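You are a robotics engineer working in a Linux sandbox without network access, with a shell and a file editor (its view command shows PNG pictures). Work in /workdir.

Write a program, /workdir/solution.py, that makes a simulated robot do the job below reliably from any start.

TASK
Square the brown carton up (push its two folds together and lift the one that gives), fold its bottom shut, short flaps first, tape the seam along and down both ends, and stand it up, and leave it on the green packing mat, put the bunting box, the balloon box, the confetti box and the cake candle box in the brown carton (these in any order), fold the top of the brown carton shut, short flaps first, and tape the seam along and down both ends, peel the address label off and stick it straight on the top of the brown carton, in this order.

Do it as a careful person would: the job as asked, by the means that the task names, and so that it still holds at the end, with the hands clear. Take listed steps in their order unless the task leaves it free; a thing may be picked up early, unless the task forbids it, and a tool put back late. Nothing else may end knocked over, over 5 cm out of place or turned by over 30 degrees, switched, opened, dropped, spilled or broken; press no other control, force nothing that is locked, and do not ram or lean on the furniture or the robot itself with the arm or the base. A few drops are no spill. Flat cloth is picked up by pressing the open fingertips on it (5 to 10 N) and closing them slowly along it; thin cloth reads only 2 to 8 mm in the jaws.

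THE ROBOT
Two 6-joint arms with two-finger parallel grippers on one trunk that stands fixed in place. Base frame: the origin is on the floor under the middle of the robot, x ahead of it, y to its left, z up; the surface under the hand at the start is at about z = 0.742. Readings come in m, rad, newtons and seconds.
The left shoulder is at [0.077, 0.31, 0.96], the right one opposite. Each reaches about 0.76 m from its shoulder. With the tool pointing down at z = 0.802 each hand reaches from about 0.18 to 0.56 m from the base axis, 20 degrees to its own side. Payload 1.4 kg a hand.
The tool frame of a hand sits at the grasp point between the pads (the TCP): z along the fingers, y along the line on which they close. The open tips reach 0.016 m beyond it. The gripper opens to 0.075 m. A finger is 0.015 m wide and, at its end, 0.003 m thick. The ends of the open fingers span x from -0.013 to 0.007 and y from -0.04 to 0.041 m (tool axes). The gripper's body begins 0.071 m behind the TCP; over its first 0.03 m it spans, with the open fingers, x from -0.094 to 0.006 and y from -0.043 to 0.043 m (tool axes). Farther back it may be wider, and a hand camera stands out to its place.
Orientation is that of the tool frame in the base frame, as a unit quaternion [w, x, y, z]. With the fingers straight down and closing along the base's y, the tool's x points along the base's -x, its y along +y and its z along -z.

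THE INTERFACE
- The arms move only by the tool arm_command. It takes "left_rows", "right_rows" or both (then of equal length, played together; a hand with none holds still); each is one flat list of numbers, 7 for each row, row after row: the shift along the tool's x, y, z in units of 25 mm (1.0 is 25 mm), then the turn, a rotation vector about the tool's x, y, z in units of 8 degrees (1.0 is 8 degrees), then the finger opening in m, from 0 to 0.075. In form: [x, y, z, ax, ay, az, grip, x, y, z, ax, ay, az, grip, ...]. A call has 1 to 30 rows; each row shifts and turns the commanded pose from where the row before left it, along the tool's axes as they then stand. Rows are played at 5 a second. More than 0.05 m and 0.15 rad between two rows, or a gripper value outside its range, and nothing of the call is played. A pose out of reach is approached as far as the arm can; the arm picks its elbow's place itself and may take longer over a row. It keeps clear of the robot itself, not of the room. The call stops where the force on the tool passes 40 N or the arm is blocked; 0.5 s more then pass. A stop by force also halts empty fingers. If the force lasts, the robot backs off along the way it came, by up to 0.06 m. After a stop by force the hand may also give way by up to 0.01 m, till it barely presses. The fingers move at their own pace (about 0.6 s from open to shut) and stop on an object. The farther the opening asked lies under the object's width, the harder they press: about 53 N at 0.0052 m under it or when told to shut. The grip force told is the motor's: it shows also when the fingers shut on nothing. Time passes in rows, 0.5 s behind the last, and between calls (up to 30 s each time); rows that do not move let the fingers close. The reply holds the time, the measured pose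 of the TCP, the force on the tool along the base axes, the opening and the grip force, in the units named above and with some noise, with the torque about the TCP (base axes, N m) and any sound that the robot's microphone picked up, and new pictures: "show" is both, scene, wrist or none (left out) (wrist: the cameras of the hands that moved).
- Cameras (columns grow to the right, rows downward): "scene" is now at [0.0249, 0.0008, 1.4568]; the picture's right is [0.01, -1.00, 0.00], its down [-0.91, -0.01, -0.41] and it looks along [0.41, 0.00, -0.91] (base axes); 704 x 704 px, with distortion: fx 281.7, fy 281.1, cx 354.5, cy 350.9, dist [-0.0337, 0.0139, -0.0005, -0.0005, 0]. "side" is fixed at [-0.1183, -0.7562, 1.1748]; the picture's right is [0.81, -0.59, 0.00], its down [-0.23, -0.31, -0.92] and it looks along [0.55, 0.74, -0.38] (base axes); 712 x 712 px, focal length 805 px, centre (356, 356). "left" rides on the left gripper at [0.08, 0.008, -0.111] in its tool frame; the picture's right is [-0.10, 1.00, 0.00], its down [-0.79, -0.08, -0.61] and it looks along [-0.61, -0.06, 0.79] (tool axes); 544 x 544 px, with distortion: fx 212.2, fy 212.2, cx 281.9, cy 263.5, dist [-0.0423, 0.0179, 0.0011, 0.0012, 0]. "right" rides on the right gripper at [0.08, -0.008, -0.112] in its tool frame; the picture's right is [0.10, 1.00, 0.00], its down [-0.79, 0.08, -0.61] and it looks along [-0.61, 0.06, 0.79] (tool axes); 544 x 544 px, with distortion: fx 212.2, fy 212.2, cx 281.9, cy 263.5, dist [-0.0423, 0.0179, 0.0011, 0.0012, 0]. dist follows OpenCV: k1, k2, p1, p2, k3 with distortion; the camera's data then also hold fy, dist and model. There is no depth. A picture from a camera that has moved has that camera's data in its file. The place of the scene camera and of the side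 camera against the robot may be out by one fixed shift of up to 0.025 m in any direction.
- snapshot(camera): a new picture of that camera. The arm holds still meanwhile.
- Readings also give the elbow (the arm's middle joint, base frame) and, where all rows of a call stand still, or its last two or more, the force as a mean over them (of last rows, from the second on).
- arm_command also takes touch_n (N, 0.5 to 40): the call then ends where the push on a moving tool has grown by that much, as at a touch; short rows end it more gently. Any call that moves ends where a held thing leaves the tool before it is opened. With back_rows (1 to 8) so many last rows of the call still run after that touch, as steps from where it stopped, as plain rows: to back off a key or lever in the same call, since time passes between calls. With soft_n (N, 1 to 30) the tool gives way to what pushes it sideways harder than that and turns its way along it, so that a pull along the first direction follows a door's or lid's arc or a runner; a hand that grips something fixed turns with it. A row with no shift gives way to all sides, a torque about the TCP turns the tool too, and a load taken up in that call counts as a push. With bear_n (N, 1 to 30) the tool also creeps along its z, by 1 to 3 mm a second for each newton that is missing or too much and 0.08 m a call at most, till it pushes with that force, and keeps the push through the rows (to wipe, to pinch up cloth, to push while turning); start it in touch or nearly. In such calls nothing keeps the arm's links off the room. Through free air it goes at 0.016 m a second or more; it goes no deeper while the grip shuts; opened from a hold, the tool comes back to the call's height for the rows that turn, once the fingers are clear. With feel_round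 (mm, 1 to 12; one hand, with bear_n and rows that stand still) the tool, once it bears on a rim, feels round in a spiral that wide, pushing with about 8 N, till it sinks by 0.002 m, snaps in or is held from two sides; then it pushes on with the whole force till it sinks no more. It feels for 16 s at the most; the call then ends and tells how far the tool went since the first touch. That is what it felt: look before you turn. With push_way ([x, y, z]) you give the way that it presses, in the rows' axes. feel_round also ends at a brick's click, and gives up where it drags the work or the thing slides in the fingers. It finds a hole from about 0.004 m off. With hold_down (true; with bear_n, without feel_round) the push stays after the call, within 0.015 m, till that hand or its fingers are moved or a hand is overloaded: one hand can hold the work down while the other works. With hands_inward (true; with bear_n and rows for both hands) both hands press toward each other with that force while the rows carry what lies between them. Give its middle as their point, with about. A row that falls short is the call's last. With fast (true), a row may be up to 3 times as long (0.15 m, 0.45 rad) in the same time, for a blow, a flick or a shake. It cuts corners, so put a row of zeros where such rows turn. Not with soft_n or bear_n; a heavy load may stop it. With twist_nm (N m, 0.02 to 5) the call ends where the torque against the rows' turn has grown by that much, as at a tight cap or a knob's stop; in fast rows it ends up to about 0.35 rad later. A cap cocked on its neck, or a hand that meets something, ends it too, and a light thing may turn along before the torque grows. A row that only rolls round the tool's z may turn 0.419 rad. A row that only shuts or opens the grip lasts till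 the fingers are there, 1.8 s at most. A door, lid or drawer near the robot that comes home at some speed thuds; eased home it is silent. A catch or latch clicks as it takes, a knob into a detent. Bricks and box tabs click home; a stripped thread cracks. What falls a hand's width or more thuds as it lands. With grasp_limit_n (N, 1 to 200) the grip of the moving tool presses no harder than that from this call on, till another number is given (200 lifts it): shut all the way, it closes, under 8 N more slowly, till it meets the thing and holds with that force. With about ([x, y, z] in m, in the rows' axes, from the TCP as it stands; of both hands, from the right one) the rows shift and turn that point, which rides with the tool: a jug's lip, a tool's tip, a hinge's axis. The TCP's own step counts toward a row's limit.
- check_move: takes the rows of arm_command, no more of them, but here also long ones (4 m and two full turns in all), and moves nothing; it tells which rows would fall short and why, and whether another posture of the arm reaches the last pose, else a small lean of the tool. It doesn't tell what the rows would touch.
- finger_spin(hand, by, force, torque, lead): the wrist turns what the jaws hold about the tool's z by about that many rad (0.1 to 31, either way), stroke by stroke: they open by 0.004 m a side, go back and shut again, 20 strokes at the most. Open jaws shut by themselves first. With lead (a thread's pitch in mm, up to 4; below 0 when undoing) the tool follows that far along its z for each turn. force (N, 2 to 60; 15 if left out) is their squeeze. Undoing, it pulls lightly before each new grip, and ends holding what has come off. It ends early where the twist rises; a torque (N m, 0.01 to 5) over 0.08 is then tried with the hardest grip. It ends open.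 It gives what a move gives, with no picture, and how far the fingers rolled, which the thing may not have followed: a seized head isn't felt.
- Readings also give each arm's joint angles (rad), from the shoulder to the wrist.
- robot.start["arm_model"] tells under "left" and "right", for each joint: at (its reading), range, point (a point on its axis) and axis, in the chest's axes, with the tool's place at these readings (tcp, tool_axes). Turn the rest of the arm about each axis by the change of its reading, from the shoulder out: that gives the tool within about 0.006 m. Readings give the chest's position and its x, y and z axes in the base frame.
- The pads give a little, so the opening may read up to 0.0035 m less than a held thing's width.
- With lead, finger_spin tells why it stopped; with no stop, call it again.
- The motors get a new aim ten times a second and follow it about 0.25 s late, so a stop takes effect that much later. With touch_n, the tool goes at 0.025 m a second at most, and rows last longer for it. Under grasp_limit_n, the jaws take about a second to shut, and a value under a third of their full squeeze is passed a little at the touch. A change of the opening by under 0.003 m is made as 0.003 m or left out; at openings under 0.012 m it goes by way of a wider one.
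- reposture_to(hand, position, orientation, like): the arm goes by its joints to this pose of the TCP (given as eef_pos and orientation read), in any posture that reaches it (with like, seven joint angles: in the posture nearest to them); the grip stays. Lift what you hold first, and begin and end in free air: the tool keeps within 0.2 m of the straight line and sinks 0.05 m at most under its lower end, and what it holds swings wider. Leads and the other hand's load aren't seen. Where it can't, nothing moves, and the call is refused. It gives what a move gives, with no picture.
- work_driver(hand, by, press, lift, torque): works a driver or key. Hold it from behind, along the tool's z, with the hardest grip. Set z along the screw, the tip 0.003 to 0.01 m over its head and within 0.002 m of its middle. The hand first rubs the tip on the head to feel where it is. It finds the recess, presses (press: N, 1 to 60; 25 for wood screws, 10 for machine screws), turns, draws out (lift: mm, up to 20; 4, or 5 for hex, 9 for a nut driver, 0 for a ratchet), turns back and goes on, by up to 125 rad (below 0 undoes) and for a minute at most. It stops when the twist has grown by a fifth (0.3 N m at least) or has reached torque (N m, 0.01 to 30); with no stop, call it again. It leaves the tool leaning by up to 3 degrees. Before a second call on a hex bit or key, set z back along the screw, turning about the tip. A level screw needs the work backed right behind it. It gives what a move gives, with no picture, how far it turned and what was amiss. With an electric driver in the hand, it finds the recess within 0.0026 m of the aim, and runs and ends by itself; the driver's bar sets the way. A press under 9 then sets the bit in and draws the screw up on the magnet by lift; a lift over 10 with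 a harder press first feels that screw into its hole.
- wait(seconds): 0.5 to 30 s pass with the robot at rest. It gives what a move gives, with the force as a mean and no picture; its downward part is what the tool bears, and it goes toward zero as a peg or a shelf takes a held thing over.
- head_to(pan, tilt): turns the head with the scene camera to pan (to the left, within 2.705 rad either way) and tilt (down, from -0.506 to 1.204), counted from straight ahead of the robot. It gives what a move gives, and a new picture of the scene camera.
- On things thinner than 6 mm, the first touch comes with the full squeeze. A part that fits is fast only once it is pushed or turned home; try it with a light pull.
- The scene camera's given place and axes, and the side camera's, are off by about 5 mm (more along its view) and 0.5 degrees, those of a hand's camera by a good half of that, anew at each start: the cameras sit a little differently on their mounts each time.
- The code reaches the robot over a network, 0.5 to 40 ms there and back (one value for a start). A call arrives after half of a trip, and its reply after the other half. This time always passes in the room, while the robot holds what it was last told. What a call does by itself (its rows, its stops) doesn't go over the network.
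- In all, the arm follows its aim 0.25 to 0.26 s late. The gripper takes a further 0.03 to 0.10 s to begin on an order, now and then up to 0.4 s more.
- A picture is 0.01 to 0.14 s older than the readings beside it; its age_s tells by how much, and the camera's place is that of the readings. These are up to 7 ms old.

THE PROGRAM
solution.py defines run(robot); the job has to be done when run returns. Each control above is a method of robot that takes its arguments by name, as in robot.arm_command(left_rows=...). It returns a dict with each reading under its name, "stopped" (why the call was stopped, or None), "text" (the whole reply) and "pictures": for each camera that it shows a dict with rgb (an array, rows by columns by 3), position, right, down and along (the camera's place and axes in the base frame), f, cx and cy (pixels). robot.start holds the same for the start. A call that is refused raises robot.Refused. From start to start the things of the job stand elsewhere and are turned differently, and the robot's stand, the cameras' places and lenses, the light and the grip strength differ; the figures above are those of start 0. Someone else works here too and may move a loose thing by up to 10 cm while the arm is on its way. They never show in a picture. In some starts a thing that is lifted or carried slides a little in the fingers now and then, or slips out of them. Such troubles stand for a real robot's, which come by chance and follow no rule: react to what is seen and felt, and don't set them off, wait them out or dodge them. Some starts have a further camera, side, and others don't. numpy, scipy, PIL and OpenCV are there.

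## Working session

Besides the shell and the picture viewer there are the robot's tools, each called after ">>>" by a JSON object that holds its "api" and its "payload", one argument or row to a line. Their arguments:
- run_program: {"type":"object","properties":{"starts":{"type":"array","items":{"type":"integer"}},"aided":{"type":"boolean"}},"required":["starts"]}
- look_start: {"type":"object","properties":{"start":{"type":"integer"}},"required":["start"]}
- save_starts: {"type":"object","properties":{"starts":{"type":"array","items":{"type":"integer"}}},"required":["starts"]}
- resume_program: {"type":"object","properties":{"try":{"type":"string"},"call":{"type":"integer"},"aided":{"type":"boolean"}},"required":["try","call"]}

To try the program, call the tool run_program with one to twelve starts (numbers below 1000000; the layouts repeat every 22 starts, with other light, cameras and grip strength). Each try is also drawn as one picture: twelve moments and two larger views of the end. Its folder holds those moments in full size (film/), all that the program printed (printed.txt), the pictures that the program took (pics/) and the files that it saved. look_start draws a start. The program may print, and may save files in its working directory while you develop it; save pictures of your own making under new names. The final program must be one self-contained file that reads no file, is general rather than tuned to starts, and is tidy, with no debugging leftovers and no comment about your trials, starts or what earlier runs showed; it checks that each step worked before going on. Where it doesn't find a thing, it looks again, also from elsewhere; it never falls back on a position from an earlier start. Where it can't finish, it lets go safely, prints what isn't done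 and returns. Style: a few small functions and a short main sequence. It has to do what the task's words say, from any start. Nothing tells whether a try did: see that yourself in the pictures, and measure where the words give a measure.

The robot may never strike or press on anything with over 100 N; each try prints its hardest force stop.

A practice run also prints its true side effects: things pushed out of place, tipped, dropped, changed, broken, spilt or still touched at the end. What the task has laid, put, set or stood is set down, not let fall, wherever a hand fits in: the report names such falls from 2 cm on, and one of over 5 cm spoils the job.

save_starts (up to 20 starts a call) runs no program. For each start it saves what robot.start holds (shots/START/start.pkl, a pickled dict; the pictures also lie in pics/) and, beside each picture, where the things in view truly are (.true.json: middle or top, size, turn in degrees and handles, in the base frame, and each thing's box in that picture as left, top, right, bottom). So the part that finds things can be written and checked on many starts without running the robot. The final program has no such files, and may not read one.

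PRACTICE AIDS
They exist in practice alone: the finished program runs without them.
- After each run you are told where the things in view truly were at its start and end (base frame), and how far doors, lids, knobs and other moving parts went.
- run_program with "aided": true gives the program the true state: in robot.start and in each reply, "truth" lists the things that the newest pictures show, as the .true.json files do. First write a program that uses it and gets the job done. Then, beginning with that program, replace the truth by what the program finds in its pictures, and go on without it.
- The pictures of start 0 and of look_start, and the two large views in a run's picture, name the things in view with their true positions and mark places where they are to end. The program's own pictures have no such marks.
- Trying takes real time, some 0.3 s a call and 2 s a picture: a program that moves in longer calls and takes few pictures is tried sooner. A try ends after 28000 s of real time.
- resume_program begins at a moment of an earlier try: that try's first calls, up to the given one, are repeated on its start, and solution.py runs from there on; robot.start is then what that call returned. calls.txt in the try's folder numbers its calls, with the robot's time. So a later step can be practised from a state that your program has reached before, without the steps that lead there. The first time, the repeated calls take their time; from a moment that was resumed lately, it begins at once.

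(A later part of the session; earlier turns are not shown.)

```bash
cd /workdir && cat src/a_geom.py src/c_move.py
```

```text
import contextlib
import copy
import heapq
import re
from itertools import chain as joined, product

import cv2
import numpy as np
from scipy.optimize import least_squares
from scipy.spatial.transform import Rotation

DEG = np.pi / 180
SIDE = {"left": 1, "right": -1}
OPEN, TIP = 0.075, 0.016


class Failed(Exception):
    """A step that cannot be finished."""


# ---------------------------------------------------------------- geometry

def V(*a):
    return np.array(a, float)


X, Y, Z = np.eye(3)
DOWN = np.diag([-1.0, 1.0, -1.0])


def unit(v):
    return np.asarray(v, float) / np.linalg.norm(v)


def cross(a, b):
    if a.ndim > 1 or b.ndim > 1:
        return np.cross(a, b)
    return V(a[1] * b[2] - a[2] * b[1], a[2] * b[0] - a[0] * b[2], a[0] * b[1] - a[1] * b[0])


def rot(v):
    return cv2.Rodrigues(np.asarray(v, float))[0]


def rotvec(R):
    return Rotation.from_matrix(R).as_rotvec()


def wrap(a, period=2 * np.pi):
    return (a + period / 2) % period - period / 2


def frame(z, x):
    """The tool axes with the fingers along z and the camera's side toward x."""
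    z = unit(z)
    x = unit(x - z * (x @ z))
    return np.column_stack([x, cross(z, x), z])


def between(a, b, t):
    return a[0] + (b[0] - a[0]) * t, a[1] @ rot(rotvec(a[1].T @ b[1]) * t)


# ---------------------------------------------------------------- arm kinematics

LOW = V(-2.583, -1.536, 0.035, -1.536, 0.035, -2.059)
HIGH = V(2.583, 2.059, 3.054, 1.536, 3.107, 2.059)
UPPER, FORE = 0.264, np.hypot(0.245, 0.06)
GIVE = 1 / V(340, 380, 300, 13.8, 14.2, 10.8)
FLEX = V(0.001, 0.001, 0.001, 0.011, 0.007, 0.007)
CAMERA = V(0.08, 0, -0.111)


def shoulder(side):
    return V(0.06, 0.3 * SIDE[side], 0.96)


def joints_for(side, p, R):
    """The six joint angles for a tool pose, and the room left to the nearest limit."""
    w = p - 0.1662 * R[:, 2] - 0.044 * R[:, 0] - shoulder(side)
    yaw = np.arctan2(w[1], w[0])
    A = rot(-yaw * Z) @ R
    swing, pitch = np.arcsin(np.clip(A[1, 2], -1, 1)), np.arctan2(-A[2, 2], A[0, 2])
    B = rot(-swing * Z) @ rot(-pitch * Y) @ A
    r, z = np.hypot(w[0], w[1]) - 0.02 - 0.074 * np.cos(pitch), w[2] + 0.074 * np.sin(pitch)
    d = np.hypot(r, z)
    lift = np.arctan2(r, z) - np.arccos(np.clip((UPPER**2 + d * d - FORE**2) / (2 * UPPER * d), -1, 1))
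    fore = np.arctan2(UPPER * np.cos(lift) - z, r - UPPER * np.sin(lift)) + np.arctan2(0.06, 0.245)
    q = V(yaw, lift, fore - lift + np.pi / 2, pitch - fore, swing + np.pi / 2, np.arctan2(B[2, 1], B[1, 1]))
    return q, min((q - LOW).min(), (HIGH - q).min(), (0.511 - d) * 8)


def chain(side, q):
    """The tool's pose for six joint angles, with a point on each joint's axis and the axes."""
    links = [(Z, 0, 0.02 * X), (Y, 0, UPPER * Z), (Y, np.pi / 2, V(0.245, 0, 0.06)),
             (Y, 0, 0.074 * X), (Z, np.pi / 2, 0 * X), (X, 0, 0 * X)]
    p, R, points, axes = shoulder(side), np.eye(3), [], []
    for angle, (axis, zero, link) in zip(q, links):
        points.append(p)
        axes.append(R @ axis)
        R = R @ rot(axis * (angle - zero))
        p = p + R @ link
    R = R @ rot(Y * np.pi / 2)
    return p + R @ V(0.044, 0, 0.1662), R, np.array(points), np.array(axes)


def error_terms(side, p, R):
    """How joint offsets, sag, the arm's seat and the camera's seat each shift and turn the tool."""
    _, _, P, A = chain(side, joints_for(side, p, R)[0])
    J = np.vstack([cross(A, p - P).T, A.T])
    masses = [((P[1] + P[2]) / 2, 1.0, 1), ((P[2] + P[3]) / 2, 0.9, 2), (P[4], 0.5, 3), (P[4] + R[:, 2] * 0.06, 0.8, 5)]
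    load = [sum(cross(c - P[i], -9.8 * m * Z) @ A[i] for c, m, k in masses if k >= i) for i in range(6)]
    seat, lens = np.eye(6), np.kron(np.eye(2), R)
    seat[:3, 3:] = cross(np.eye(3), p - P[0]).T
    lens[:3, 3:] = cross(R.T, -R @ CAMERA).T
    return np.hstack([J, (J * load)[:, 1:5], seat, lens])


ERROR_MEAN = np.r_[np.zeros(6), 0.001, 0.0, 0.011, 0.007, np.zeros(12)]
ERROR_SPREAD = np.r_[0.015, 0.015, 0.02, 0.03, 0.03, 0.03, 0.001, 0.001, 0.004, 0.006,
                     0.012, 0.012, 0.004, 0.01, 0.01, 0.012, [0.002] * 3, [0.005] * 3]


# ---------------------------------------------------------------- the room that an arm takes

FINGER = np.array([(0, 0.002, 0.013, 0.004), (-0.004, 0.003, 0, 0.007), (0, 0.005, -0.02, 0.007), (-0.025, 0.005, -0.02, 0.007),
                   (-0.002, 0.008, -0.04, 0.009), (-0.045, 0.008, -0.04, 0.009), (-0.002, 0.015, -0.057, 0.009),
                   (-0.045, 0.015, -0.057, 0.009), (-0.087, 0.015, -0.057, 0.009)])
PALM = np.array([(x, y, -0.074, 0.013) for x in (-0.005, -0.045, -0.085) for y in (-0.031, 0, 0.031)]
                + [(-0.044, 0, z, 0.031) for z in (-0.1, -0.13, -0.165)]
                + [(0.015, 0, -0.122, 0.008), (0.045, 0, -0.122, 0.008), (0.087, 0, -0.12, 0.019)])


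def balls(side, pose, opening=0.0):
    """Balls (x, y, z, radius) that fill the hand and the arm; the first two are the fingertips."""
    p, R = pose
    fingers = np.stack([(FINGER + [0, opening / 2, 0, 0]) * [1, s, 1, 1] for s in (1, -1)], 1).reshape(-1, 4)
    hand = np.vstack([fingers, PALM])
    _, _, P, A = chain(side, joints_for(side, p, R)[0])
    arm = [(*(P[4] + A[4] * 0.06), 0.04), (*(P[4] + (P[3] - P[4]) * 0.6), 0.036), (*P[3], 0.045), (*P[2], 0.05)]
    bend = P[2] + cross(unit(P[3] - P[2]), A[2]) * 0.06
    arm += [(*(bend + (P[3] - bend) * t), 0.036) for t in (0.1, 0.3, 0.5, 0.7, 0.85)]
    return np.vstack([np.column_stack([p + hand[:, :3] @ R.T, hand[:, 3]]), arm])


CORNERS = np.array(list(product((-1.0, 1.0), repeat=3)))


class Block:
    """A box in the room: its middle, its axes and its half sizes."""

    def __init__(self, p, R, half):
        self.p, self.R, self.half = np.asarray(p, float), R, np.asarray(half, float)

    def points(self, shares):
        return self.p + (shares * self.half) @ self.R.T

    def clearance(self, balls):
        d = abs((balls[:, :3] - self.p) @ self.R) - self.half
        return (np.linalg.norm(np.maximum(d, 0), axis=1) + np.minimum(d.max(1), 0) - balls[:, 3]).min()


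PLINTH = Block(V(0.04, 0, 0.816), np.eye(3), V(0.12, 0.45, 0.05))
TABLE = Block(V(0.6, 0, 0.64), np.eye(3), V(0.5, 1, 0.1))


# ---------------------------------------------------------------- moving

class Hand:
    """One arm: its last commanded pose, and what is known of how its readings differ from the truth."""

    def __init__(self, side, reply):
        self.side, self.s = side, SIDE[side]
        self.read(reply)
        self.aim, self.grip, self.trim, self.astray = self.reading, OPEN, np.zeros(3), False
        self.hold()
        self.error, self.doubt = ERROR_MEAN.copy(), np.diag(ERROR_SPREAD**2)

    def hold(self, load=np.zeros((0, 4)), weight=0.0, centre=0 * Z, source=None):
        """Note what the hand holds: balls that fill it, its weight and its centre of gravity (tool axes), and where it took it."""
        self.load, self.weight, self.centre, self.source = load, weight, centre, source

    def read(self, reply):
        w, x, y, z = reply[self.side + "_orientation"]
        self.reading = np.array(reply[self.side + "_eef_pos"]), Rotation.from_quat([x, y, z, w]).as_matrix()
        self.force = np.array(reply.get(self.side + "_mean force", reply[self.side + "_contact_force"]))
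        self.torque, self.opening = np.array(reply[self.side + "_wrist_torque"]), reply[self.side + "_opening"]
        self.squeeze = reply[self.side + "_finger_force"]

    def offset(self, pose, terms=16):
        return error_terms(self.side, *pose)[:, :terms] @ self.error[:terms]

    def to_true(self, pose):
        e = self.offset(pose)
        return pose[0] + e[:3], rot(e[3:]) @ pose[1]

    def to_reading(self, pose):
        guess = pose
        for _ in range(2):
            e = self.offset(guess)
            guess = pose[0] - e[:3], rot(-e[3:]) @ pose[1]
        return guess

    def learn(self, H, seen, noise):
        gain = self.doubt @ H.T @ np.linalg.inv(H @ self.doubt @ H.T + noise)
        self.error = self.error + gain @ (seen - H @ self.error)
        self.doubt = self.doubt - gain @ H @ self.doubt

    def room(self, pose):
        return joints_for(self.side, *self.to_reading(pose))[1]

    def body(self, pose):
        """Balls that fill the arm, the hand and what it holds."""
        held = np.column_stack([pose[0] + self.load[:, :3] @ pose[1].T, self.load[:, 3]])
        return np.vstack([balls(self.side, pose[:2], pose[2] if len(pose) > 2 else self.grip), held])

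    @property
    def pose(self):
        return self.to_true(self.reading)

    def command(self, pose):
        """What to aim at so that the hand comes to this pose while it exerts the pose's force there."""
        p, R = self.to_reading(pose[:2])
        wrench = self.weight * np.r_[Z, cross(R @ self.centre, Z)]
        if len(pose) > 3:
            wrench += np.r_[pose[3], cross(R[:, 2] * TIP, pose[3])] if len(pose[3]) == 3 else pose[3]
        if wrench.any():
            q = joints_for(self.side, p, R)[0]
            _, _, P, A = chain(self.side, q)
            p, R = chain(self.side, q + (GIVE + FLEX) * (cross(A, p - P) @ wrench[:3] + A @ wrench[3:]))[:2]
        return p + self.trim, R


class Rig:
    """The robot, with absolute moves in the frame in which the head camera sees the mat."""

    def __init__(self, robot):
        self.robot, self.reply = robot, robot.start
        self.left, self.right = self.hands = [Hand(side, robot.start) for side in SIDE]
        self.mat = self.head_error = self.drawings = self.carton = self.gun_home = None
        self.things, self.stowed, self.heard, self.strips = {}, {}, set(), {BOTTOM: 0, TOP: 0}
        self.troubled = self.whole_strip = False

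    def call(self, name, **args):
        try:
            self.reply = getattr(self.robot, name)(**args)
        except self.robot.Refused as refusal:
            raise Failed(f"the robot refused a call ({refusal})") from refusal
        self.heard.update(re.findall(r"\w+", " ".join(re.findall(r"heard:(.*)", self.reply.get("text", "")))))
        for hand in self.hands:
            if hand.side + "_eef_pos" in self.reply:
                hand.read(self.reply)
        return self.reply

    def play(self, tracks, **options):
        """Play one (pose as read, opening) a row for each hand."""
        length = max(len(track) for track in tracks.values())
        tracks = {hand: track + track[-1:] * (length - len(track)) for hand, track in tracks.items()}
        for first in range(0, length, 30):
            parts, args = {hand: track[first:first + 30] for hand, track in tracks.items()}, {}
            for hand, part in parts.items():
                (p, R), rows = hand.aim, []
                for (p1, R1), grip in part:
                    rows += [*(R.T @ (p1 - p) / 0.025), *(rotvec(R.T @ R1) / (8 * DEG)), grip]
                    p, R = p1, R1
                args[hand.side + "_rows"] = [float(v) for v in rows]
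            reply = self.call("arm_command", **args, **options)
            short = re.search(r"row (\d+):.*short by ([\d.]+) m and ([\d.]+) rad", reply["text"])
            for hand, part in parts.items():
                poses, hand.grip = [hand.aim] + [pose for pose, _ in part], part[-1][1]
                hand.aim, hand.astray = poses[-1], hand.astray or bool(short or reply["stopped"])
                if reply["stopped"]:
                    hand.aim = hand.reading
                elif short:
                    a, b = poses[int(short[1]) - 1:][:2]
                    missed = (float(short[2]) + 0.14 * float(short[3])) * (f"{hand.side} hand out of reach" in reply["text"])
                    hand.aim = between(a, b, max(0.0, 1 - missed / (gap(a, b) + 1e-9)))
            if reply["stopped"] or (short and max(gap(hand.aim, track[-1][0]) for hand, track in tracks.items()) > 0.015):
                raise Failed("a move was stopped" if reply["stopped"] else "a move fell short")

    def move(self, paths, speed=0.2, turn=0.7, rest=0, **options):
        """Lead each hand through its waypoints (position, axes[, opening]), in step with the other."""
        legs = max(len(path) for path in paths.values())
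        tracks = {hand: [] for hand in paths}
        last = {hand: (hand.aim, hand.grip) for hand in paths}
        for leg in range(legs):
            ends = {hand: (hand.command(path[leg]), path[leg][2] if len(path[leg]) > 2 else last[hand][1])
                    if leg < len(path) else last[hand] for hand, path in paths.items()}
            rows = max(rows_needed(last[hand][0], ends[hand][0], speed, turn) for hand in paths)
            for hand in paths:
                tracks[hand] += [(between(last[hand][0], ends[hand][0], (n + 1) / rows), ends[hand][1])
                                 for n in range(rows)]
            last = ends
        for hand, track in tracks.items():
            if min(joints_for(hand.side, *pose)[1] for pose, _ in track) < 0:
                raise Failed(f"a move of the {hand.side} hand is out of reach")
            track += track[-1:] * rest
        self.play(tracks, **options)

    def swing(self, goals, **options):
        """Bring each hand to its pose by turning all joints evenly."""
        tracks = {}
        for hand, goal in goals.items():
            if hand.room(goal[:2]) < 0:
                raise Failed(f"a pose of the {hand.side} hand is out of reach")
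            hand.trim = np.zeros(3)
            grip = goal[2] if len(goal) > 2 else hand.grip
            tracks[hand] = [(pose, grip) for pose in sweep(hand.side, hand.aim, hand.command(goal))]
        self.play(tracks, **options)

    def travel(self, hand, goal, blocks=()):
        """Bring a hand to a pose, round the things, these blocks and the other hand."""
        other = self.other(hand)
        vias = route(hand, goal, [*self.things.values(), *blocks], other.body(other.pose))
        hand.trim = np.zeros(3)
        aims = [hand.aim] + [hand.command(pose) for pose in [*vias, goal]]
        self.play({hand: [(pose, goal[2]) for a, b in zip(aims, aims[1:]) for pose in sweep(hand.side, a, b)]})

    def reset(self, hand, pose):
        """Send a hand to a pose by its joints, so that its aim is known again after a stop."""
        hand.trim = np.zeros(3)
        p, R = hand.command(pose)
        self.call("reposture_to", hand=hand.side, position=p.tolist(), orientation=np.roll(Rotation.from_matrix(R).as_quat(), 1).tolist())
        hand.aim, hand.astray = (p, R), False

    def other(self, hand):
        return self.right if hand is self.left else self.left

    def settle(self, poses, within=0.001, speed=0.1):
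        """Go to poses in free air, and take out what the soft joints leave of the way."""
        for _ in range(4):
            self.move({hand: [pose] for hand, pose in poses.items()}, speed=speed, rest=1)
            misses = {hand: pose[0] - hand.pose[0] for hand, pose in poses.items()}
            if max(np.linalg.norm(miss) for miss in misses.values()) < within:
                break
            for hand, miss in misses.items():
                hand.trim = np.clip(hand.trim + 0.9 * miss, -0.04, 0.04)

    def grip(self, hand, opening, **options):
        self.play({hand: [(hand.aim, opening)] * 2}, **options)
        return hand.opening

    def look(self, hand):
        """A picture of the hand's camera, placed by the mat where that shows; the arm's errors are learnt from it."""
        raw, pivot = Camera(self.call("snapshot", camera=hand.side)["pictures"][hand.side]), hand.reading[0]
        H = error_terms(hand.side, *hand.reading)
        slack = np.r_[[0.0008] * 3, [0.3 * DEG] * 3]
        spread = np.sqrt(np.diag(H @ hand.doubt @ H.T) + slack**2)
        known = H @ hand.error
        cam = raw.moved(known, pivot)
        fit = fit_to_mat(cam, self.mat, pivot + known[:3], 3 * spread, rough=spread[3:].max() > DEG)
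        if fit is None or (abs(fit[0]) > 5 * spread).any():
            return cam
        hand.learn(H, known + fit[0], fit[1] + np.diag(slack**2))
        return cam.moved(fit[0], pivot + known[:3])


def gap(a, b):
    return np.linalg.norm(a[0] - b[0]) + 0.1 * np.linalg.norm(a[1] - b[1])


def sweep(side, a, b, pace=1.0):
    """Poses from a to b with all joints turning evenly, each within one row's reach of the last."""
    q0, q1 = joints_for(side, *a)[0], joints_for(side, *b)[0]
    poses = [chain(side, q0 + (q1 - q0) * t)[:2] for t in np.linspace(0, 1, 9)]
    rows = int(np.ceil(8 / pace * max(max(np.linalg.norm(b[0] - a[0]) / 0.042, np.linalg.norm(rotvec(a[1].T @ b[1])) / 0.135)
                                      for a, b in zip(poses, poses[1:])) + 1e-6))
    return [chain(side, q0 + (q1 - q0) * (n + 1) / rows)[:2] for n in range(rows)]


def rows_needed(a, b, speed, turn):
    return int(max(1, np.ceil(np.linalg.norm(b[0] - a[0]) / (0.2 * speed) - 0.02),
                   np.ceil(np.linalg.norm(rotvec(a[1].T @ b[1])) / (0.2 * turn) - 0.02)))


def parked(hand):
    return V(0.2, 0.5 * hand.s, 0.99), rot(hand.s * 0.5 * Z) @ DOWN


def calibrate(rig):
    """Show each hand's camera the mat from several postures."""
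    views = [(-0.07, 0.17, 0.17, -10, 25, 0), (-0.09, 0.10, 0.14, -75, 25, 20), (-0.12, 0.03, 0.13, -20, 5, -25),
             (-0.11, 0.14, 0.14, 50, 25, 25), (-0.02, 0.20, 0.15, -70, 20, -25), (-0.08, 0.12, 0.2, -30, 40, 0)]
    for hand in rig.hands:
        for x, y, z, yaw, pitch, roll in views:
            R = rot(hand.s * yaw * DEG * Z) @ rot(-pitch * DEG * Y) @ rot(hand.s * roll * DEG * X) @ DOWN
            p = rig.mat + V(x, hand.s * y, z)
            while hand.room((p, R)) < 0.1 and p[0] > 0.25:
                p = p - 0.02 * X
            if hand.room((p, R)) > 0.05:
                rig.swing({hand: (p, R)})
                rig.look(hand)
        rig.swing({hand: parked(hand)})
    common = np.mean([hand.error[10:12] for hand in rig.hands], 0)
    rig.mat[:2] -= common
    for hand in rig.hands:
        hand.error[10:12] -= common
```

```bash
cd /workdir && cat src/d_plan.py src/e_carton.py src/g_handle.py
```

```text
# ---------------------------------------------------------------- choosing poses

def level(yaw):
    return V(np.cos(yaw), np.sin(yaw), 0)


def bearing(d):
    return np.arctan2(d[1], d[0])


def lean(yaw, pitch, camera=0):
    """Tool axes: fingers toward yaw and pitch below level; the camera under them (0), left (90) or right (-90)."""
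    z, left = level(yaw * DEG) * np.cos(pitch * DEG) - Z * np.sin(pitch * DEG), level((yaw + 90) * DEG)
    return frame(z, cross(left, z) * np.cos(camera * DEG) + left * np.sin(camera * DEG))


def tips(p, R, opening=0.0):
    """The pose that has the middle of the fingertips at p."""
    return p - R[:, 2] * TIP, R, opening


def low_tip(p, R, opening):
    """The pose that has the lower finger's tip at p."""
    return tips(p + R[:, 1] * np.sign(R[2, 1]) * (opening / 2 + 0.0015), R, opening)


def apart(a, b):
    return (np.linalg.norm(a[:, None, :3] - b[None, :, :3], axis=2) - a[:, None, 3] - b[None, :, 3]).min()


def room_at(hand, pose, blocks, other=None):
    """The room that a pose leaves to the joints' limits and to the things around (m, roughly); about -1 where the robot won't aim."""
    room = joints_for(hand.side, *pose[:2])[1]
    if room < 0.03:
        return room - 1
    body = hand.body(pose)
    own = min(0.15 * room, PLINTH.clearance(body), 1.0 if other is None else apart(body, other))
    if own < 0.035 or len(pose) > 3:
        aim = hand.command(pose)
        aimed = balls(hand.side, aim)
        spare = min(0.15 * joints_for(hand.side, *aim)[1], PLINTH.clearance(aimed))
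        if spare < 0.001:
            return spare - 1
        own = min(own, spare + 0.005, 1.0 if other is None else apart(aimed, other) + 0.005)
    return min(own, TABLE.clearance(body[10:]) + 0.004, *[block.clearance(body) for block in blocks])


def margin(hand, path, blocks=(), other=None, floor=-1.0):
    least = 1.0
    for n, pose in enumerate(path):
        least = min(least, room_at(hand, pose, blocks, None if other is None else other[min(n, len(other) - 1)]))
        if least < floor:
            break
    return least


def overhead(hand, x=0.36, y=0.42):
    return V(x, y * hand.s, 1.2), lean(-20 * hand.s, 25), 0.0


def route(hand, goal, blocks, other):
    """The poses by which to swing to the goal so that the way is short and keeps clear."""
    nodes, grip = [hand.pose, goal[:2]], goal[2]
    for p, R in nodes[:2]:
        back, out = -0.05 * R[:, 2], 0.08 * hand.s * Y
        nodes += [(p + step, R) for step in (0.05 * Z, 0.12 * Z, 0.2 * Z, back, back + 0.08 * Z, out + 0.08 * Z, out + 0.16 * Z)]
    nodes += [parked(hand), (V(0.33, 0.3 * hand.s, 1.06), lean(0, 55)), (V(0.3, 0.45 * hand.s, 0.98), lean(0, 55)),
              overhead(hand)[:2], overhead(hand, 0.44, 0.08)[:2]]
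    nodes = nodes[:2] + [node for node in nodes[2:] if hand.room(node) > 0.05]
    ends = min(room_at(hand, (*nodes[0], hand.grip), blocks, other), room_at(hand, goal, blocks, other), 0.003)
    queue, done = [(0.0, 0, (0,), True)], set()
    while queue:
        cost, last, way, checked = heapq.heappop(queue)
        if last in done:
            continue
        if not checked:
            rooms = np.array([room_at(hand, (*pose, grip), blocks, other) for pose in sweep(hand.side, nodes[way[-2]], nodes[last], 0.6)])
            if rooms.min() > ends - 0.006:
                heapq.heappush(queue, (cost + (np.maximum(0, 0.03 - rooms) ** 2).sum() * 4000, last, way, True))
        elif last == 1:
            return [nodes[n] for n in way[1:-1]]
        else:
            done.add(last)
            for n in set(range(len(nodes))) - done:
                heapq.heappush(queue, (cost + 0.3 + 5 * gap(nodes[last], nodes[n]), n, way + (n,), False))
    raise Failed(f"the {hand.side} hand finds no free way")


def choose(hand, options, blocks=(), other=None, enough=0.025):
    """The first of these paths that leaves enough room, or else the one that leaves most."""
    best, most = None, -np.inf
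    for path in options:
        room = margin(hand, path, blocks, other, most)
        if room > most:
            best, most = path, room
        if most >= enough:
            break
    best and most<0.004 and say('   choose', hand.side, '%.3f' % most, best[0][1][:, 2], best[0][1][:, 0], why(hand,best,blocks,other) if most<0.015 else '')  # DEV
    if most < -0.01:
        raise Failed(f"there is no room for the {hand.side} hand")
    return best


def bodies(hand, path):
    return [hand.body(pose) for pose in path]


def leanings(hand, p, pitches=(60, 50, 70, 40), turns=(0, 20, -20, 40, -40)):
    """Easy tool axes for touching the point p from above."""
    ahead = bearing(p - shoulder(hand.side)) / DEG
    return [lean(ahead - hand.s * turn, pitch) for turn in turns for pitch in pitches]


def raised(pose, height):
    return (pose[0] + height * Z, *pose[1:])


def pushing(pose, force):
    return (*pose[:3], force)


def backed(pose, distance, opening=None):
    return pose[0] - pose[1][:, 2] * distance, pose[1], pose[2] if opening is None else opening


def choose_hand(rig, ways, blocks, hands, enough=0.025):
    """The hand, and the path of those that ways offers for it, that leave most room."""
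    offers = []
    for hand in hands:
        with contextlib.suppress(Failed):
            path = choose(hand, ways(hand), blocks, enough=enough)
            offers.append((min(margin(hand, path, blocks), enough) - 0.01 * gap(hand.pose, path[0]), hand, path))
    if not offers:
        raise Failed("neither hand has room")
    return max(offers, key=lambda offer: offer[0])[1:]


def park(rig, hand, carton):
    if gap(hand.pose, parked(hand)) > 0.03:
        try:
            rig.travel(hand, (*parked(hand), hand.grip), carton.blocks())
        except Failed:
            hand.astray = True
    if hand.astray:
        rig.reset(hand, parked(hand))


def set_down(rig, hand, pose, blocks):
    """Bring what the hand holds down to this pose, let go of it and rise."""
    rig.travel(hand, (*raised(pose, 0.06)[:2], 0.0), blocks)
    rig.settle({hand: raised(pose, 0.06)[:2]}, within=0.002)
    rig.move({hand: [raised(pose, 0.006)[:2]]}, speed=0.07)
    hand.hold()
    rig.move({hand: [pose[:2]]}, speed=0.04, rest=1)
    rig.grip(hand, pose[2])
    rig.move({hand: [raised(pose, 0.06)]}, speed=0.1)


def withdraw(rig, carton):
    """Get both hands out of whatever went wrong: what one still holds goes back to where it lay."""
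    for hand in sorted(rig.hands, key=lambda hand: hand.source is not None):
        with contextlib.suppress(Failed):
            holding = hand.source is not None and hand.opening > 0.012 and hand.squeeze > 4
            if not holding:
                hand.hold()
            if gap(hand.pose, parked(hand)) > 0.03:
                pose, hand.trim = (*hand.pose, 0.0 if holding else min(OPEN, hand.opening + 0.015)), np.zeros(3)
                rig.move({hand: [pose]}, speed=0.05, rest=2)
                rig.move({hand: max(([backed(pose, 0.05)], [raised(pose, 0.06)], [raised(backed(pose, 0.03), 0.03)]),
                                    key=lambda path: margin(hand, path, carton.blocks()))}, speed=0.06)
            if holding:
                set_down(rig, hand, hand.source, carton.blocks())


# ---------------------------------------------------------------- the carton

LONG, WIDE, TALL, BOARD, FLAP = 0.21, 0.15, 0.101, 0.0035, 0.076
WALLS = ("front", "right", "back", "left")
BOTTOM, TOP = -1, 1
LYING = np.column_stack([-Y, X, Z])


class Carton:
    """The carton: the middle of its front wall's inside, its axes (along, bottom to top, front to back) and its folds."""

    def __init__(self, p, R, skew=2 * DEG, flaps=None):
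        self.p, self.R, self.skew = np.asarray(p, float), R, skew
        self.flaps = flaps or {(wall, end): 0.0 for wall in WALLS for end in (BOTTOM, TOP)}

    def but(self, **changes):
        other = copy.copy(self)
        other.flaps = dict(self.flaps)
        vars(other).update(changes)
        return other

    def spot(self, u, v, w):
        return self.p + self.R @ V(u, v, w)

    @property
    def middle(self):
        return self.spot(WIDE / 2 * np.cos(self.skew), 0, WIDE / 2 * np.sin(self.skew))

    @property
    def top(self):
        return self.middle + (TALL + BOARD) / 2 * Z

    def placed(self, middle, R):
        return self.but(p=middle - R @ self.R.T @ (self.middle - self.p), R=R)

    def wall(self, name):
        """The wall as a block: its x runs round the carton, its z points inward."""
        side, k = WIDE * V(np.cos(self.skew), 0, np.sin(self.skew)), WALLS.index(name)
        corners = [-X * LONG / 2, X * LONG / 2, X * LONG / 2 + side, -X * LONG / 2 + side]
        a, b = corners[k], corners[(k + 1) % 4]
        along = unit(b - a)
        inward = cross(along, Y)
        return Block(self.spot(*((a + b) / 2 - inward * BOARD / 2)), self.R @ np.column_stack([along, Y, inward]),
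                     V(np.linalg.norm(b - a) / 2, TALL / 2 - BOARD * (k % 2), BOARD / 2))

    def facing(self, way):
        return min(WALLS, key=lambda name: self.wall(name).R[:, 2] @ way)

    @property
    def seam(self):
        """The way along the carton that leads to the robot's left."""
        return self.R[:, 0] * np.sign(self.R[1, 0])

    @property
    def near(self):
        return self.facing(cross(Z, self.seam))

    @property
    def far(self):
        return self.facing(cross(self.seam, Z))

    def folded(self, name, angle):
        return self.but(flaps={**self.flaps, (name, self.upper): angle})

    def shut(self, end):
        return min(self.flaps[wall, end] for wall in WALLS) > 78 * DEG

    @property
    def rigid(self):
        """Whether shut flaps at one end keep it square."""
        return self.shut(BOTTOM) or self.shut(TOP)

    def like(self, other, within, turn=6 * DEG):
        return np.linalg.norm((self.p - other.p)[:2]) < within and np.linalg.norm(rotvec(self.R @ other.R.T)) < turn

    @property
    def upper(self):
        return TOP if self.R[2, 1] > 0 else BOTTOM

    def on_flap(self, name, end, angle=None):
        """The middle of the flap's crease, the way to its free edge, and the way that it folds."""
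        wall, angle = self.wall(name), self.flaps[name, end] if angle is None else angle
        out, inward = wall.R[:, 1] * end, wall.R[:, 2]
        return (wall.p + out * wall.half[1], out * np.cos(angle) + inward * np.sin(angle),
                inward * np.cos(angle) - out * np.sin(angle))

    def flap(self, name, end):
        crease, out, inward = self.on_flap(name, end)
        return Block(crease + out * FLAP / 2, np.column_stack([cross(out, inward), out, inward]),
                     V(self.wall(name).half[0] - 0.003, FLAP / 2, BOARD / 2))

    def blocks(self):
        return [self.wall(name) for name in WALLS] + [self.flap(*key) for key in self.flaps]


# ---------------------------------------------------------------- handling the carton by a flap

def turning(carton, goal, angle, height):
    """The steps by which the carton is lifted, turned by angle about its length and set down like goal."""
    rest = rotvec(goal.R @ (rot(carton.seam * angle) @ carton.R).T)
    last = min(height, goal.middle[2] + 0.025)
    return [carton, *[carton.placed(V(*(carton.middle + (goal.middle - carton.middle) * t)[:2], np.interp(t, (0.7, 1), (height, last))),
                                    rot(rest * t) @ rot(carton.seam * angle * t) @ carton.R)
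                      for t in np.linspace(0, 1, int(abs(angle) / 0.39) + 4)], goal]


def take_flap(rig, steps, name, end, hands, grips, dip=0.0):
    """Pinch a long flap so that the hand can go through the steps; grips offers where along it, how far out and how slanting.

    With dip, the hand comes turned ahead by that much about the crease."""
    first, flaps = steps[0], [step.flap(name, end) for step in steps]
    crease, out, inward = first.on_flap(name, end)

    def ways(hand):
        for (along, radius, swing), side in product(grips(hand), (1, -1)):
            z = -out * np.cos(swing * DEG) - hand.s * first.seam * np.sin(swing * DEG)
            p, R = crease + out * radius + first.seam * along, frame(z, cross(inward, z) * side)
            poses = [(flap.p + flap.R @ flaps[0].R.T @ (p - flaps[0].p), flap.R @ flaps[0].R.T @ R, 0.0) for flap in flaps]
            poses[0], opening = (p, rot(cross(inward, out) * dip) @ R, 0.0), 0.03 + 0.04 * dip
            yield [backed(poses[0], 0.05, opening), backed(poses[0], 0, opening), *poses, backed(poses[-1], 0.045, 0.03)]

    hand, path = choose_hand(rig, ways, list(rig.things.values()), hands)
    park(rig, rig.other(hand), first)
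    rig.travel(hand, path[0], first.blocks())
    confirm(rig, first)
    rig.move({hand: path[1:2]}, speed=0.1)
    if not 0.001 < rig.grip(hand, 0.0, grasp_limit_n=35) < 0.0055:
        raise Failed("the fingers missed the flap")
    return hand, path[2:]


def lead(rig, hand, path):
    """Go through the path with the pinched flap, and let go."""
    rig.move({hand: path[:-1]}, speed=0.08, turn=0.4, rest=1)
    rig.grip(hand, 0.03)
    rig.move({hand: path[-1:]}, speed=0.1)


def take_near_flap(rig, steps, hands):
    carton = steps[0]
    return take_flap(rig, steps, carton.near, carton.upper, hands,
                     lambda hand: [(hand.s * 0.05, 0.058, swing) for swing in (45, 35, 55)])


def slide(rig, carton, goal):
    """Draw the standing carton to goal by its near flap."""
    lead(rig, *take_near_flap(rig, turning(carton, goal, 0, carton.middle[2] + 0.003), rig.hands))
    return goal
```

```bash
cd /workdir && cat src/h_square.py src/i_flaps.py
```

```text
# ---------------------------------------------------------------- squaring the carton up

def raise_flap(rig, carton):
    """Slip a fingertip between the two layers and bend the upper flap up, to bare the lower one."""
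    u, v, _ = carton.R.T
    yaw, things = bearing(v) / DEG, list(rig.things.values())

    def lift(R):
        arc = [pushing(low_tip(carton.spot(0.085, -0.0365 - FLAP * np.cos(a), 0.003 + FLAP * np.sin(a)), R, OPEN),
                       5 * (np.cos(a) * Z + np.sin(a) * v) * (a > 0)) for a in np.linspace(0, 60, 7) * DEG]
        return [low_tip(carton.spot(0.085, along, 0.003), R, OPEN) for along in (-0.137, -0.12)] + arc

    def plan(hand, holder):
        path = choose(hand, [lift(lean(yaw - hand.s * turn, pitch, camera * hand.s)) for camera in (90, -90) for pitch in (38, 32, 45)
                             for turn in (10, 0, 20, -10, 30, -20, 40, 50, 60, 70)], things, enough=0.02)
        holds = [[tips(carton.spot(0.09 - holder.s * 0.055, -0.02, 0.01), R)]
                 for R in leanings(holder, carton.middle, turns=(20, 40, 60, 0, 80), pitches=(60, 50, 45))]
        return hand, path, holder, choose(holder, [way * len(path) for way in holds], things, bodies(hand, path), enough=0.015)[0]

    hands = rig.hands[::-1] if yaw > -15 else rig.hands
    try:
        hand, path, holder, hold = plan(*hands)
    except Failed:
        hand, path, holder, hold = plan(*hands[::-1])
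    rig.travel(holder, raised(hold, 0.03), carton.blocks())
    rig.travel(hand, raised(path[0], 0.03), carton.blocks())
    confirm(rig, carton)
    rig.move({holder: [hold, pushing(hold, -16 * Z)], hand: [raised(path[0], 0.008)]}, speed=0.08)
    for height in (0, 0.0016, -0.0016, 0.0032):
        rig.settle({hand: raised(path[0], height)}, within=0.0007)
        rig.move({hand: [raised(path[1], height)]}, speed=0.03, rest=1)
        if hand.force @ v > -7:
            break
    else:
        raise Failed("the fingertip finds no gap under the flap")
    rig.move({hand: [raised(pose, height) for pose in path[2:]]}, speed=0.07, rest=1)
    rig.move({hand: [(path[-1][0] - 0.04 * v + 0.02 * Z, *path[-1][1:3])], holder: [hold, raised(hold, 0.06)]}, speed=0.1)
    return carton.but(flaps={**carton.flaps, ("back", BOTTOM): -32 * DEG})


def shift(rig, carton, goal):
    """Draw the lying carton over the mat, by its raised flap, to lie like goal."""
    along, flap = np.clip((carton.middle - carton.wall("back").p) @ carton.seam, -0.05, 0.05), ("back", BOTTOM)
    bent = {**carton.flaps, flap: min(carton.flaps[flap], -42 * DEG)}
    steps = turning(carton.but(flaps=bent), goal.but(flaps=bent), 0, carton.middle[2] + 0.012)
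    lead(rig, *take_flap(rig, [carton, *steps[1:]], *flap, rig.hands, lambda hand: [(along, 0.056, swing) for swing in (0, 20, -20, 40, -40, 60, -60)],
                         carton.flaps[flap] - bent[flap]))
    return goal


def upend(rig, carton, goal):
    """Stand the lying carton up like goal, by the upper one of the flaps that point toward the robot."""
    name, steps = carton.facing(Z), turning(carton, goal, 90 * DEG, rig.mat[2] + 0.17)
    dip = max(0.0, carton.flaps[name, goal.upper] + 28 * DEG)
    lead(rig, *take_flap(rig, steps[:1] + steps[1 + int(dip / 0.2):], name, goal.upper, rig.hands,
                         lambda hand: [(hand.s * (LONG / 2 - 0.02), 0.045, swing) for swing in (80, 65, 95, 50) if dip < 0.15]
                         + [(hand.s * along, 0.058, swing) for along in (0.03, 0) for swing in (45, 55, 35)], dip))
    return goal


def fold_walls(rig, carton, angle):
    """Hold the lower layer down, push the free fold toward the other and lift it along its arc up to angle."""
    left, right = rig.hands
    (u, v, _), things = carton.R.T, list(rig.things.values())
    flat = carton.skew < 20 * DEG
    pins = [tips(carton.spot(0.074 if flat else -0.035, -0.098, 0.001), lean(bearing(v) / DEG - turn, 38, 90))
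            for turn in ((15, 10, 20) if flat else (5, 15, 25))]
    before, pin = choose(left, [[backed(pin, 0.055), pin] for pin in pins], things, enough=0.015)

    def on_wall(a, R, off=0.0):
        along, out = u * np.cos(a) + Z * np.sin(a), u * np.sin(a) - Z * np.cos(a)
        return tips(carton.spot(LONG / 2, 0, 0) + along * 0.135 + out * (0.006 + off), R)

    def arc(R):
        angles = np.linspace(max(carton.skew, 8 * DEG), angle, 12)
        start = [tips(carton.spot(0.275, 0, -0.0005), R), pushing(tips(carton.spot(0.249, 0, -0.0005), R), -4 * u)]
        if not flat:
            start = [raised(on_wall(carton.skew, R, 0.01), -0.0)] * 2
            start[0] = (start[0][0] + 0.04 * u, R, 0.0)
        return start + [pushing(on_wall(a, R), 3.5 * (Z * np.cos(a) - u * np.sin(a))) for a in angles]

    path = choose(right, [arc(rot(Z * turn * DEG) @ frame(-Z * np.sin(pitch * DEG) - u * np.cos(pitch * DEG), -v))
                          for pitch in ((50, 45) if flat else (35, 40)) for turn in (0, -20, -40)], things, bodies(left, [pin]))
    rig.travel(right, raised(path[0], 0.02), carton.blocks())
    rig.travel(left, before, carton.blocks())
    rig.move({left: [raised(pin, 0.005), pin, pushing(pin, -15 * Z + 3 * v)]}, speed=0.08)
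    rig.settle({right: path[0]})
    rig.move({right: path[1:]}, speed=0.07, rest=1)
    tell(rig, 'folded')  # DEV
    back = np.linspace(angle, max(angle - 72 * DEG, 15 * DEG), 7)
    rig.move({right: [on_wall(a, path[0][1]) for a in back] + [(on_wall(back[-1], path[0][1])[0] + 0.05 * u, path[0][1])]}, speed=0.1)
    rig.move({left: [pin, raised(pin, 0.005), before]}, speed=0.1)
    return carton.but(skew=angle - 57 * DEG)


def lay_over(rig, carton, goal):
    """Lay the carton, which stands on its open flaps, on its far wall like goal.

    Held between two fingertips near its upper near edge, it hangs aslant, and comes down on that wall."""
    edge, things = goal.flap(goal.facing(-Z), TOP), list(rig.things.values())
    edge = edge.p + edge.R[:, 1] * FLAP / 2
    steps = [carton, *[goal.placed(edge + rot(-a * goal.seam) @ (goal.middle - edge) + lift * Z, rot(-a * goal.seam) @ goal.R)
                       for a, lift in zip(V(40, 40, 30, 20, 10, 0) * DEG, (0.015, 0, 0, 0, 0, 0))]]
    spot = (0.048 * cross(Z, carton.seam) + 0.027 * Z) @ carton.R

    def squeeze(hand, share, turn, pitch):
        way = []
        for step in steps:
            inward = -hand.s * step.seam
            p = step.middle + step.R @ spot - inward * (LONG / 2 + BOARD + 0.002)
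            z = lean(bearing(inward) / DEG + np.clip(hand.s * turn + share * (90 - bearing(step.seam) / DEG), -45, 45), pitch)[:, 2]
            way.append(pushing(tips(p, frame(z, hand.s * unit(cross(z, inward)) - 0.5 * inward)), 13 * inward + 0.5 * Z))
        return [(way[0][0] - 0.03 * unit(way[0][3]), *way[0][1:3]), *way, (way[-1][0] - 0.03 * unit(way[-1][3]), *way[-1][1:3])]

    def along(first, last, **options):
        rig.move({hand: path[first:last] for hand, path in paths.items()}, speed=0.05, **options)
        if max(hand.force @ unit(path[last - 1][3]) for hand, path in paths.items()) > -5:
            raise Failed("the carton isn't between the hands")

    paths = {hand: choose(hand, [squeeze(hand, *way) for way in product((0, 0.5, 1), (22, 28, 16), (25, 32))], things) for hand in rig.hands}
    for hand in rig.hands:
        rig.travel(hand, paths[hand][0], carton.blocks())
    rig.settle({hand: path[0] for hand, path in paths.items()}, within=0.002)
    confirm(rig, carton)
    rig.move({hand: [path[1][:3]] for hand, path in paths.items()}, speed=0.05)
    along(1, 2, rest=1)
    tell(rig, 'squeezed')  # DEV
    along(2, 3, rest=3)
    tell(rig, 'hanging')  # DEV
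    along(3, len(steps) + 1, rest=1)
    tell(rig, 'down')  # DEV
    rig.move({hand: [path[-2][:3], path[-1]] for hand, path in paths.items()}, speed=0.05)
    return goal


# ---------------------------------------------------------------- folding the flaps

def standing(heading, end):
    """The axes of a carton that stands with this end up and its seam along heading."""
    u = -level(heading)
    return np.column_stack([u, end * Z, cross(u, end * Z)])


def on_flap(carton, name, angle, R, aside, radius=0.055, off=0.0):
    """The pose in which the shut fingertips hold this upper flap at angle, from outside."""
    crease, out, inward = carton.on_flap(name, carton.upper, angle)
    torque = np.clip(0.5 * (angle - carton.flaps[name, carton.upper]), 0, 0.27) * (off == 0)
    return pushing(tips(crease + aside + out * radius - inward * (BOARD / 2 + 0.003 + off), R), inward * torque / radius)


def spread(rig, carton):
    """Bend both long flaps outward at once, so that they leave room for the boxes and the short flaps."""
    s, right, shares = carton.seam, rig.right, np.linspace(0, 1, 6)
    near, far = (carton.flaps[name, carton.upper] * (1 - shares) - last * DEG * shares for name, last in ((carton.near, 33), (carton.far, 36)))
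    left, bend = take_flap(rig, [carton.folded(carton.near, a) for a in [*near, *near[-2:-5:-1]]], carton.near, carton.upper, [rig.left],
                           lambda hand: [(along, 0.058, swing) for along in (0.05, 0.06) for swing in (45, 35, 55, 25)])

    def push(R, along):
        def at(a, off):
            crease, out, inward = carton.on_flap(carton.far, carton.upper, a)
            return pushing(tips(crease + along * s + out * 0.06 + inward * (BOARD / 2 + 0.003 + off), R), inward * max(-8, 30 * (a - far[0])))
        return [raised(at(far[0], 0.02), 0.04)[:3], at(far[0], 0.02), *[at(a, 0) for a in far]]

    path = choose(right, [push(lean(bearing(s) / DEG - 90 + turn, pitch), along) for along in (0, -0.03) for turn in (0, 20) for pitch in (45, 55, 35)],
                  [carton.flap(name, carton.upper) for name in WALLS if name != carton.far], bodies(left, bend[:1] * 2 + bend[:6]), enough=0.012)
    answers = [pushing(pose, other[3] * (-1, -1, 0.6)) for pose, other in zip(bend[1:6], path[3:])]
    rig.travel(right, path[0], carton.blocks())
    rig.move({right: path[1:3]}, speed=0.08)
    rig.move({left: answers, right: path[3:]}, speed=0.06, turn=0.5, rest=3)
    tell(rig, 'spread')  # DEV
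    rig.move({left: bend[6:-1], right: [pose[:3] for pose in path[-2:-5:-1]]}, speed=0.08, turn=0.5)
    rig.move({right: path[1::-1]}, speed=0.1)
    lead(rig, left, bend[-2:])
    return carton.folded(carton.near, -12 * DEG).folded(carton.far, -12 * DEG)


def stroke(rig, carton, hand, last, insets, hold, lever):
    """Push this hand's short flap in up to the angle last, at one of these distances from the near wall.

    The fingertips rub along the flap so that they draw the walls square for it.
    The other hand, in the pose hold, answers the level part of the push lever times over."""
    s, square, holder = carton.seam, carton.but(skew=90 * DEG), rig.other(hand)
    name, yaw = carton.facing(hand.s * s), bearing(-hand.s * s) / DEG
    blocks = [*rig.things.values(), *[square.flap(wall, carton.upper) for wall in ("front", "back")]]
    first = carton.flaps[name, carton.upper]
    lagging = (carton.wall(carton.far).p - carton.wall(carton.near).p) @ s * hand.s > 0
    radii = (0.056, 0.056, 0.064, 0.052) if lagging else (0.06, 0.06, 0.054, 0.052)

    def arc(turn, steepest, inset):
        def at(now, a, off=0.0):
            across = now.wall(name).R[:, 0] * np.sign(now.wall(name).R[0, 0])
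            R = lean(yaw + hand.s * turn, np.interp(a / DEG, (70, 120), (35, steepest)))
            return on_flap(now, name, a, R, across * (inset - WIDE / 2), np.interp(a / DEG, (0, 60, 90, 112), radii), off)
        return [at(carton, first, 0.025), at(carton, first, 0.001), *[at(square, a) for a in np.linspace(first + 0.15, last, 9)]]

    path = choose(hand, [arc(*way) for way in product((0, 15, 30), (58, 50), insets)], blocks, [holder.body(holder.pose)], enough=0.006)
    rig.travel(hand, path[0][:3], carton.blocks())
    rig.settle({hand: path[0][:3]}, within=0.002)
    answers = [pushing(hold, hold[3] - lever * pose[3] * (1, 1, 0) * (pose[3] @ s * hand.s < 0)) for pose in path[1:]]
    rig.move({hand: path[1:], holder: answers}, speed=0.06, turn=0.5, rest=1)
    rig.move({hand: [pose[:3] for pose in path[-2:-7:-1]] + [backed(raised(path[-6], 0.015), 0.04)], holder: [hold]}, speed=0.12)
    return carton.folded(name, min(last - 29 * DEG, 72 * DEG))


def fold_right(rig, carton):
    """Fold the right short flap while the left hand holds the near flap.

    A first stroke creases it close to the held corner, where the push can't shear the walls."""
    left, hold = take_near_flap(rig, [carton], [rig.left])
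    carton = stroke(rig, carton, rig.right, 55 * DEG, (0.035, 0.043), pushing(hold[0], -2 * Z), 1)
    carton = stroke(rig, carton, rig.right, 120 * DEG, (0.075, 0.09), pushing(hold[0], -2 * Z), 1)
    lead(rig, left, hold)
    return carton


def fold_left(rig, carton):
    """Fold the left short flap, while the right hand straddles its wall and holds its flap down in the carton, which locks it square."""
    s, right = carton.seam, rig.right
    crease = carton.on_flap(carton.facing(-s), carton.upper)[0] + 0.03 * cross(Z, s)

    def straddle(R):
        return [tips(crease + 0.016 * s + 0.045 * Z, R, 0.05), tips(crease + 0.016 * s - 0.008 * Z, R, 0.05),
                pushing(tips(crease + 0.023 * s - 0.026 * Z, R, 0.05), -5 * Z)]

    path = choose(right, [straddle(lean(bearing(s) / DEG - 90, pitch)) for pitch in (85, 75, 95, 67)],
                  [carton.flap(wall, carton.upper) for wall in ("front", "back")], enough=0.006)
    rig.travel(right, path[0], carton.blocks())
    rig.settle({right: path[0]}, within=0.002)
    rig.move({right: path[1:]}, speed=0.06)
    tell(rig, 'braced')  # DEV
    carton = stroke(rig, carton, rig.left, 120 * DEG, (0.06, 0.075), path[-1], 1.4)
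    rig.move({right: path[1::-1]}, speed=0.1)
    return carton


def tuck(rig, carton):
    """Hold both short flaps down with the open right hand, and crease the near flap over them."""
    s, right = carton.seam, rig.right
    steps = [carton.folded(carton.near, a) for a in np.r_[np.linspace(carton.flaps[carton.near, carton.upper], 72 * DEG, 7), 42 * DEG]]
    left, fold = take_flap(rig, steps, carton.near, carton.upper, [rig.left],
                           lambda hand: [(LONG / 2 - 0.02, 0.056, swing) for swing in (85, 75, 95)])
    spot = carton.middle + (TALL / 2 - BOARD / 2) * Z + 0.03 * cross(s, Z)

    def press(R):
        return [tips(spot + 0.05 * Z, R, OPEN), pushing(tips(spot - 0.006 * Z, R, OPEN), -6 * Z)]

    path = choose(right, [press(lean(bearing(s) / DEG - 90, pitch)) for pitch in (80, 72, 65, 58, 52)],
                  [step.flap(wall, carton.upper) for step in steps for wall in ("front", "back")], bodies(left, fold[-3:-2]), enough=0.006)
    rig.travel(right, path[0], carton.blocks())
    rig.settle({right: path[0]})
    rig.move({right: path[1:]}, speed=0.05, rest=1)
    tell(rig, 'pressed')  # DEV
    rig.move({left: fold[:-2]}, speed=0.08, turn=0.4, rest=10)
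    tell(rig, 'tucked')  # DEV
    rig.move({right: path[:1]}, speed=0.1)
    lead(rig, left, fold[-2:])
    return steps[-1]


def fold_long(rig, carton):
    """Shut the near flap and then the far one, and leave the left hand's fingers on the two of them."""
    left, right = rig.hands
    s, things = carton.seam, list(rig.things.values())
    yaw = bearing(s) / DEG

    def arc(name, R, along):
        start = carton.flaps[name, carton.upper]
        return [on_flap(carton, name, start, R, along * s, 0.06, off=0.025)] + [
            on_flap(carton, name, a, R, along * s, 0.06) for a in np.linspace(start, 90 * DEG, int(4 - start / 0.3) + 5)]

    hook = choose(left, [arc(carton.far, lean(yaw - 180 + turn, pitch), LONG / 2 - 0.025)
                         for turn in (0, 10, 20) for pitch in (30, 22)], things)
    push = choose(right, [arc(carton.near, lean(yaw - 90 + turn, pitch), along)
                          for along in (0.0, -0.02) for turn in (25, 40, 10) for pitch in (50, 60)], things, bodies(left, hook), enough=0.012)
    rig.travel(right, push[0][:3], carton.blocks())
    rig.move({right: push[1:] + [pushing(push[-1], -16 * Z)]}, speed=0.06, rest=1)
    carton = carton.folded(carton.near, 90 * DEG)
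    rig.travel(left, hook[0][:3], carton.blocks())
    rig.move({left: hook[1:]}, speed=0.06, rest=1)
    tell(rig, 'long in')  # DEV
    hold = tips(carton.middle + (TALL / 2 + 0.005) * Z + (LONG / 2 - 0.025) * s, hook[0][1], 0.034)
    rig.move({left: [raised(hold, 0.003), pushing(hold, -12 * Z)]}, speed=0.02, rest=2)
    rig.move({right: [backed(push[-1], 0.06)]}, speed=0.1)
    return carton.but(skew=88 * DEG, flaps={**carton.flaps, **{(wall, carton.upper): 90 * DEG for wall in WALLS}})
```

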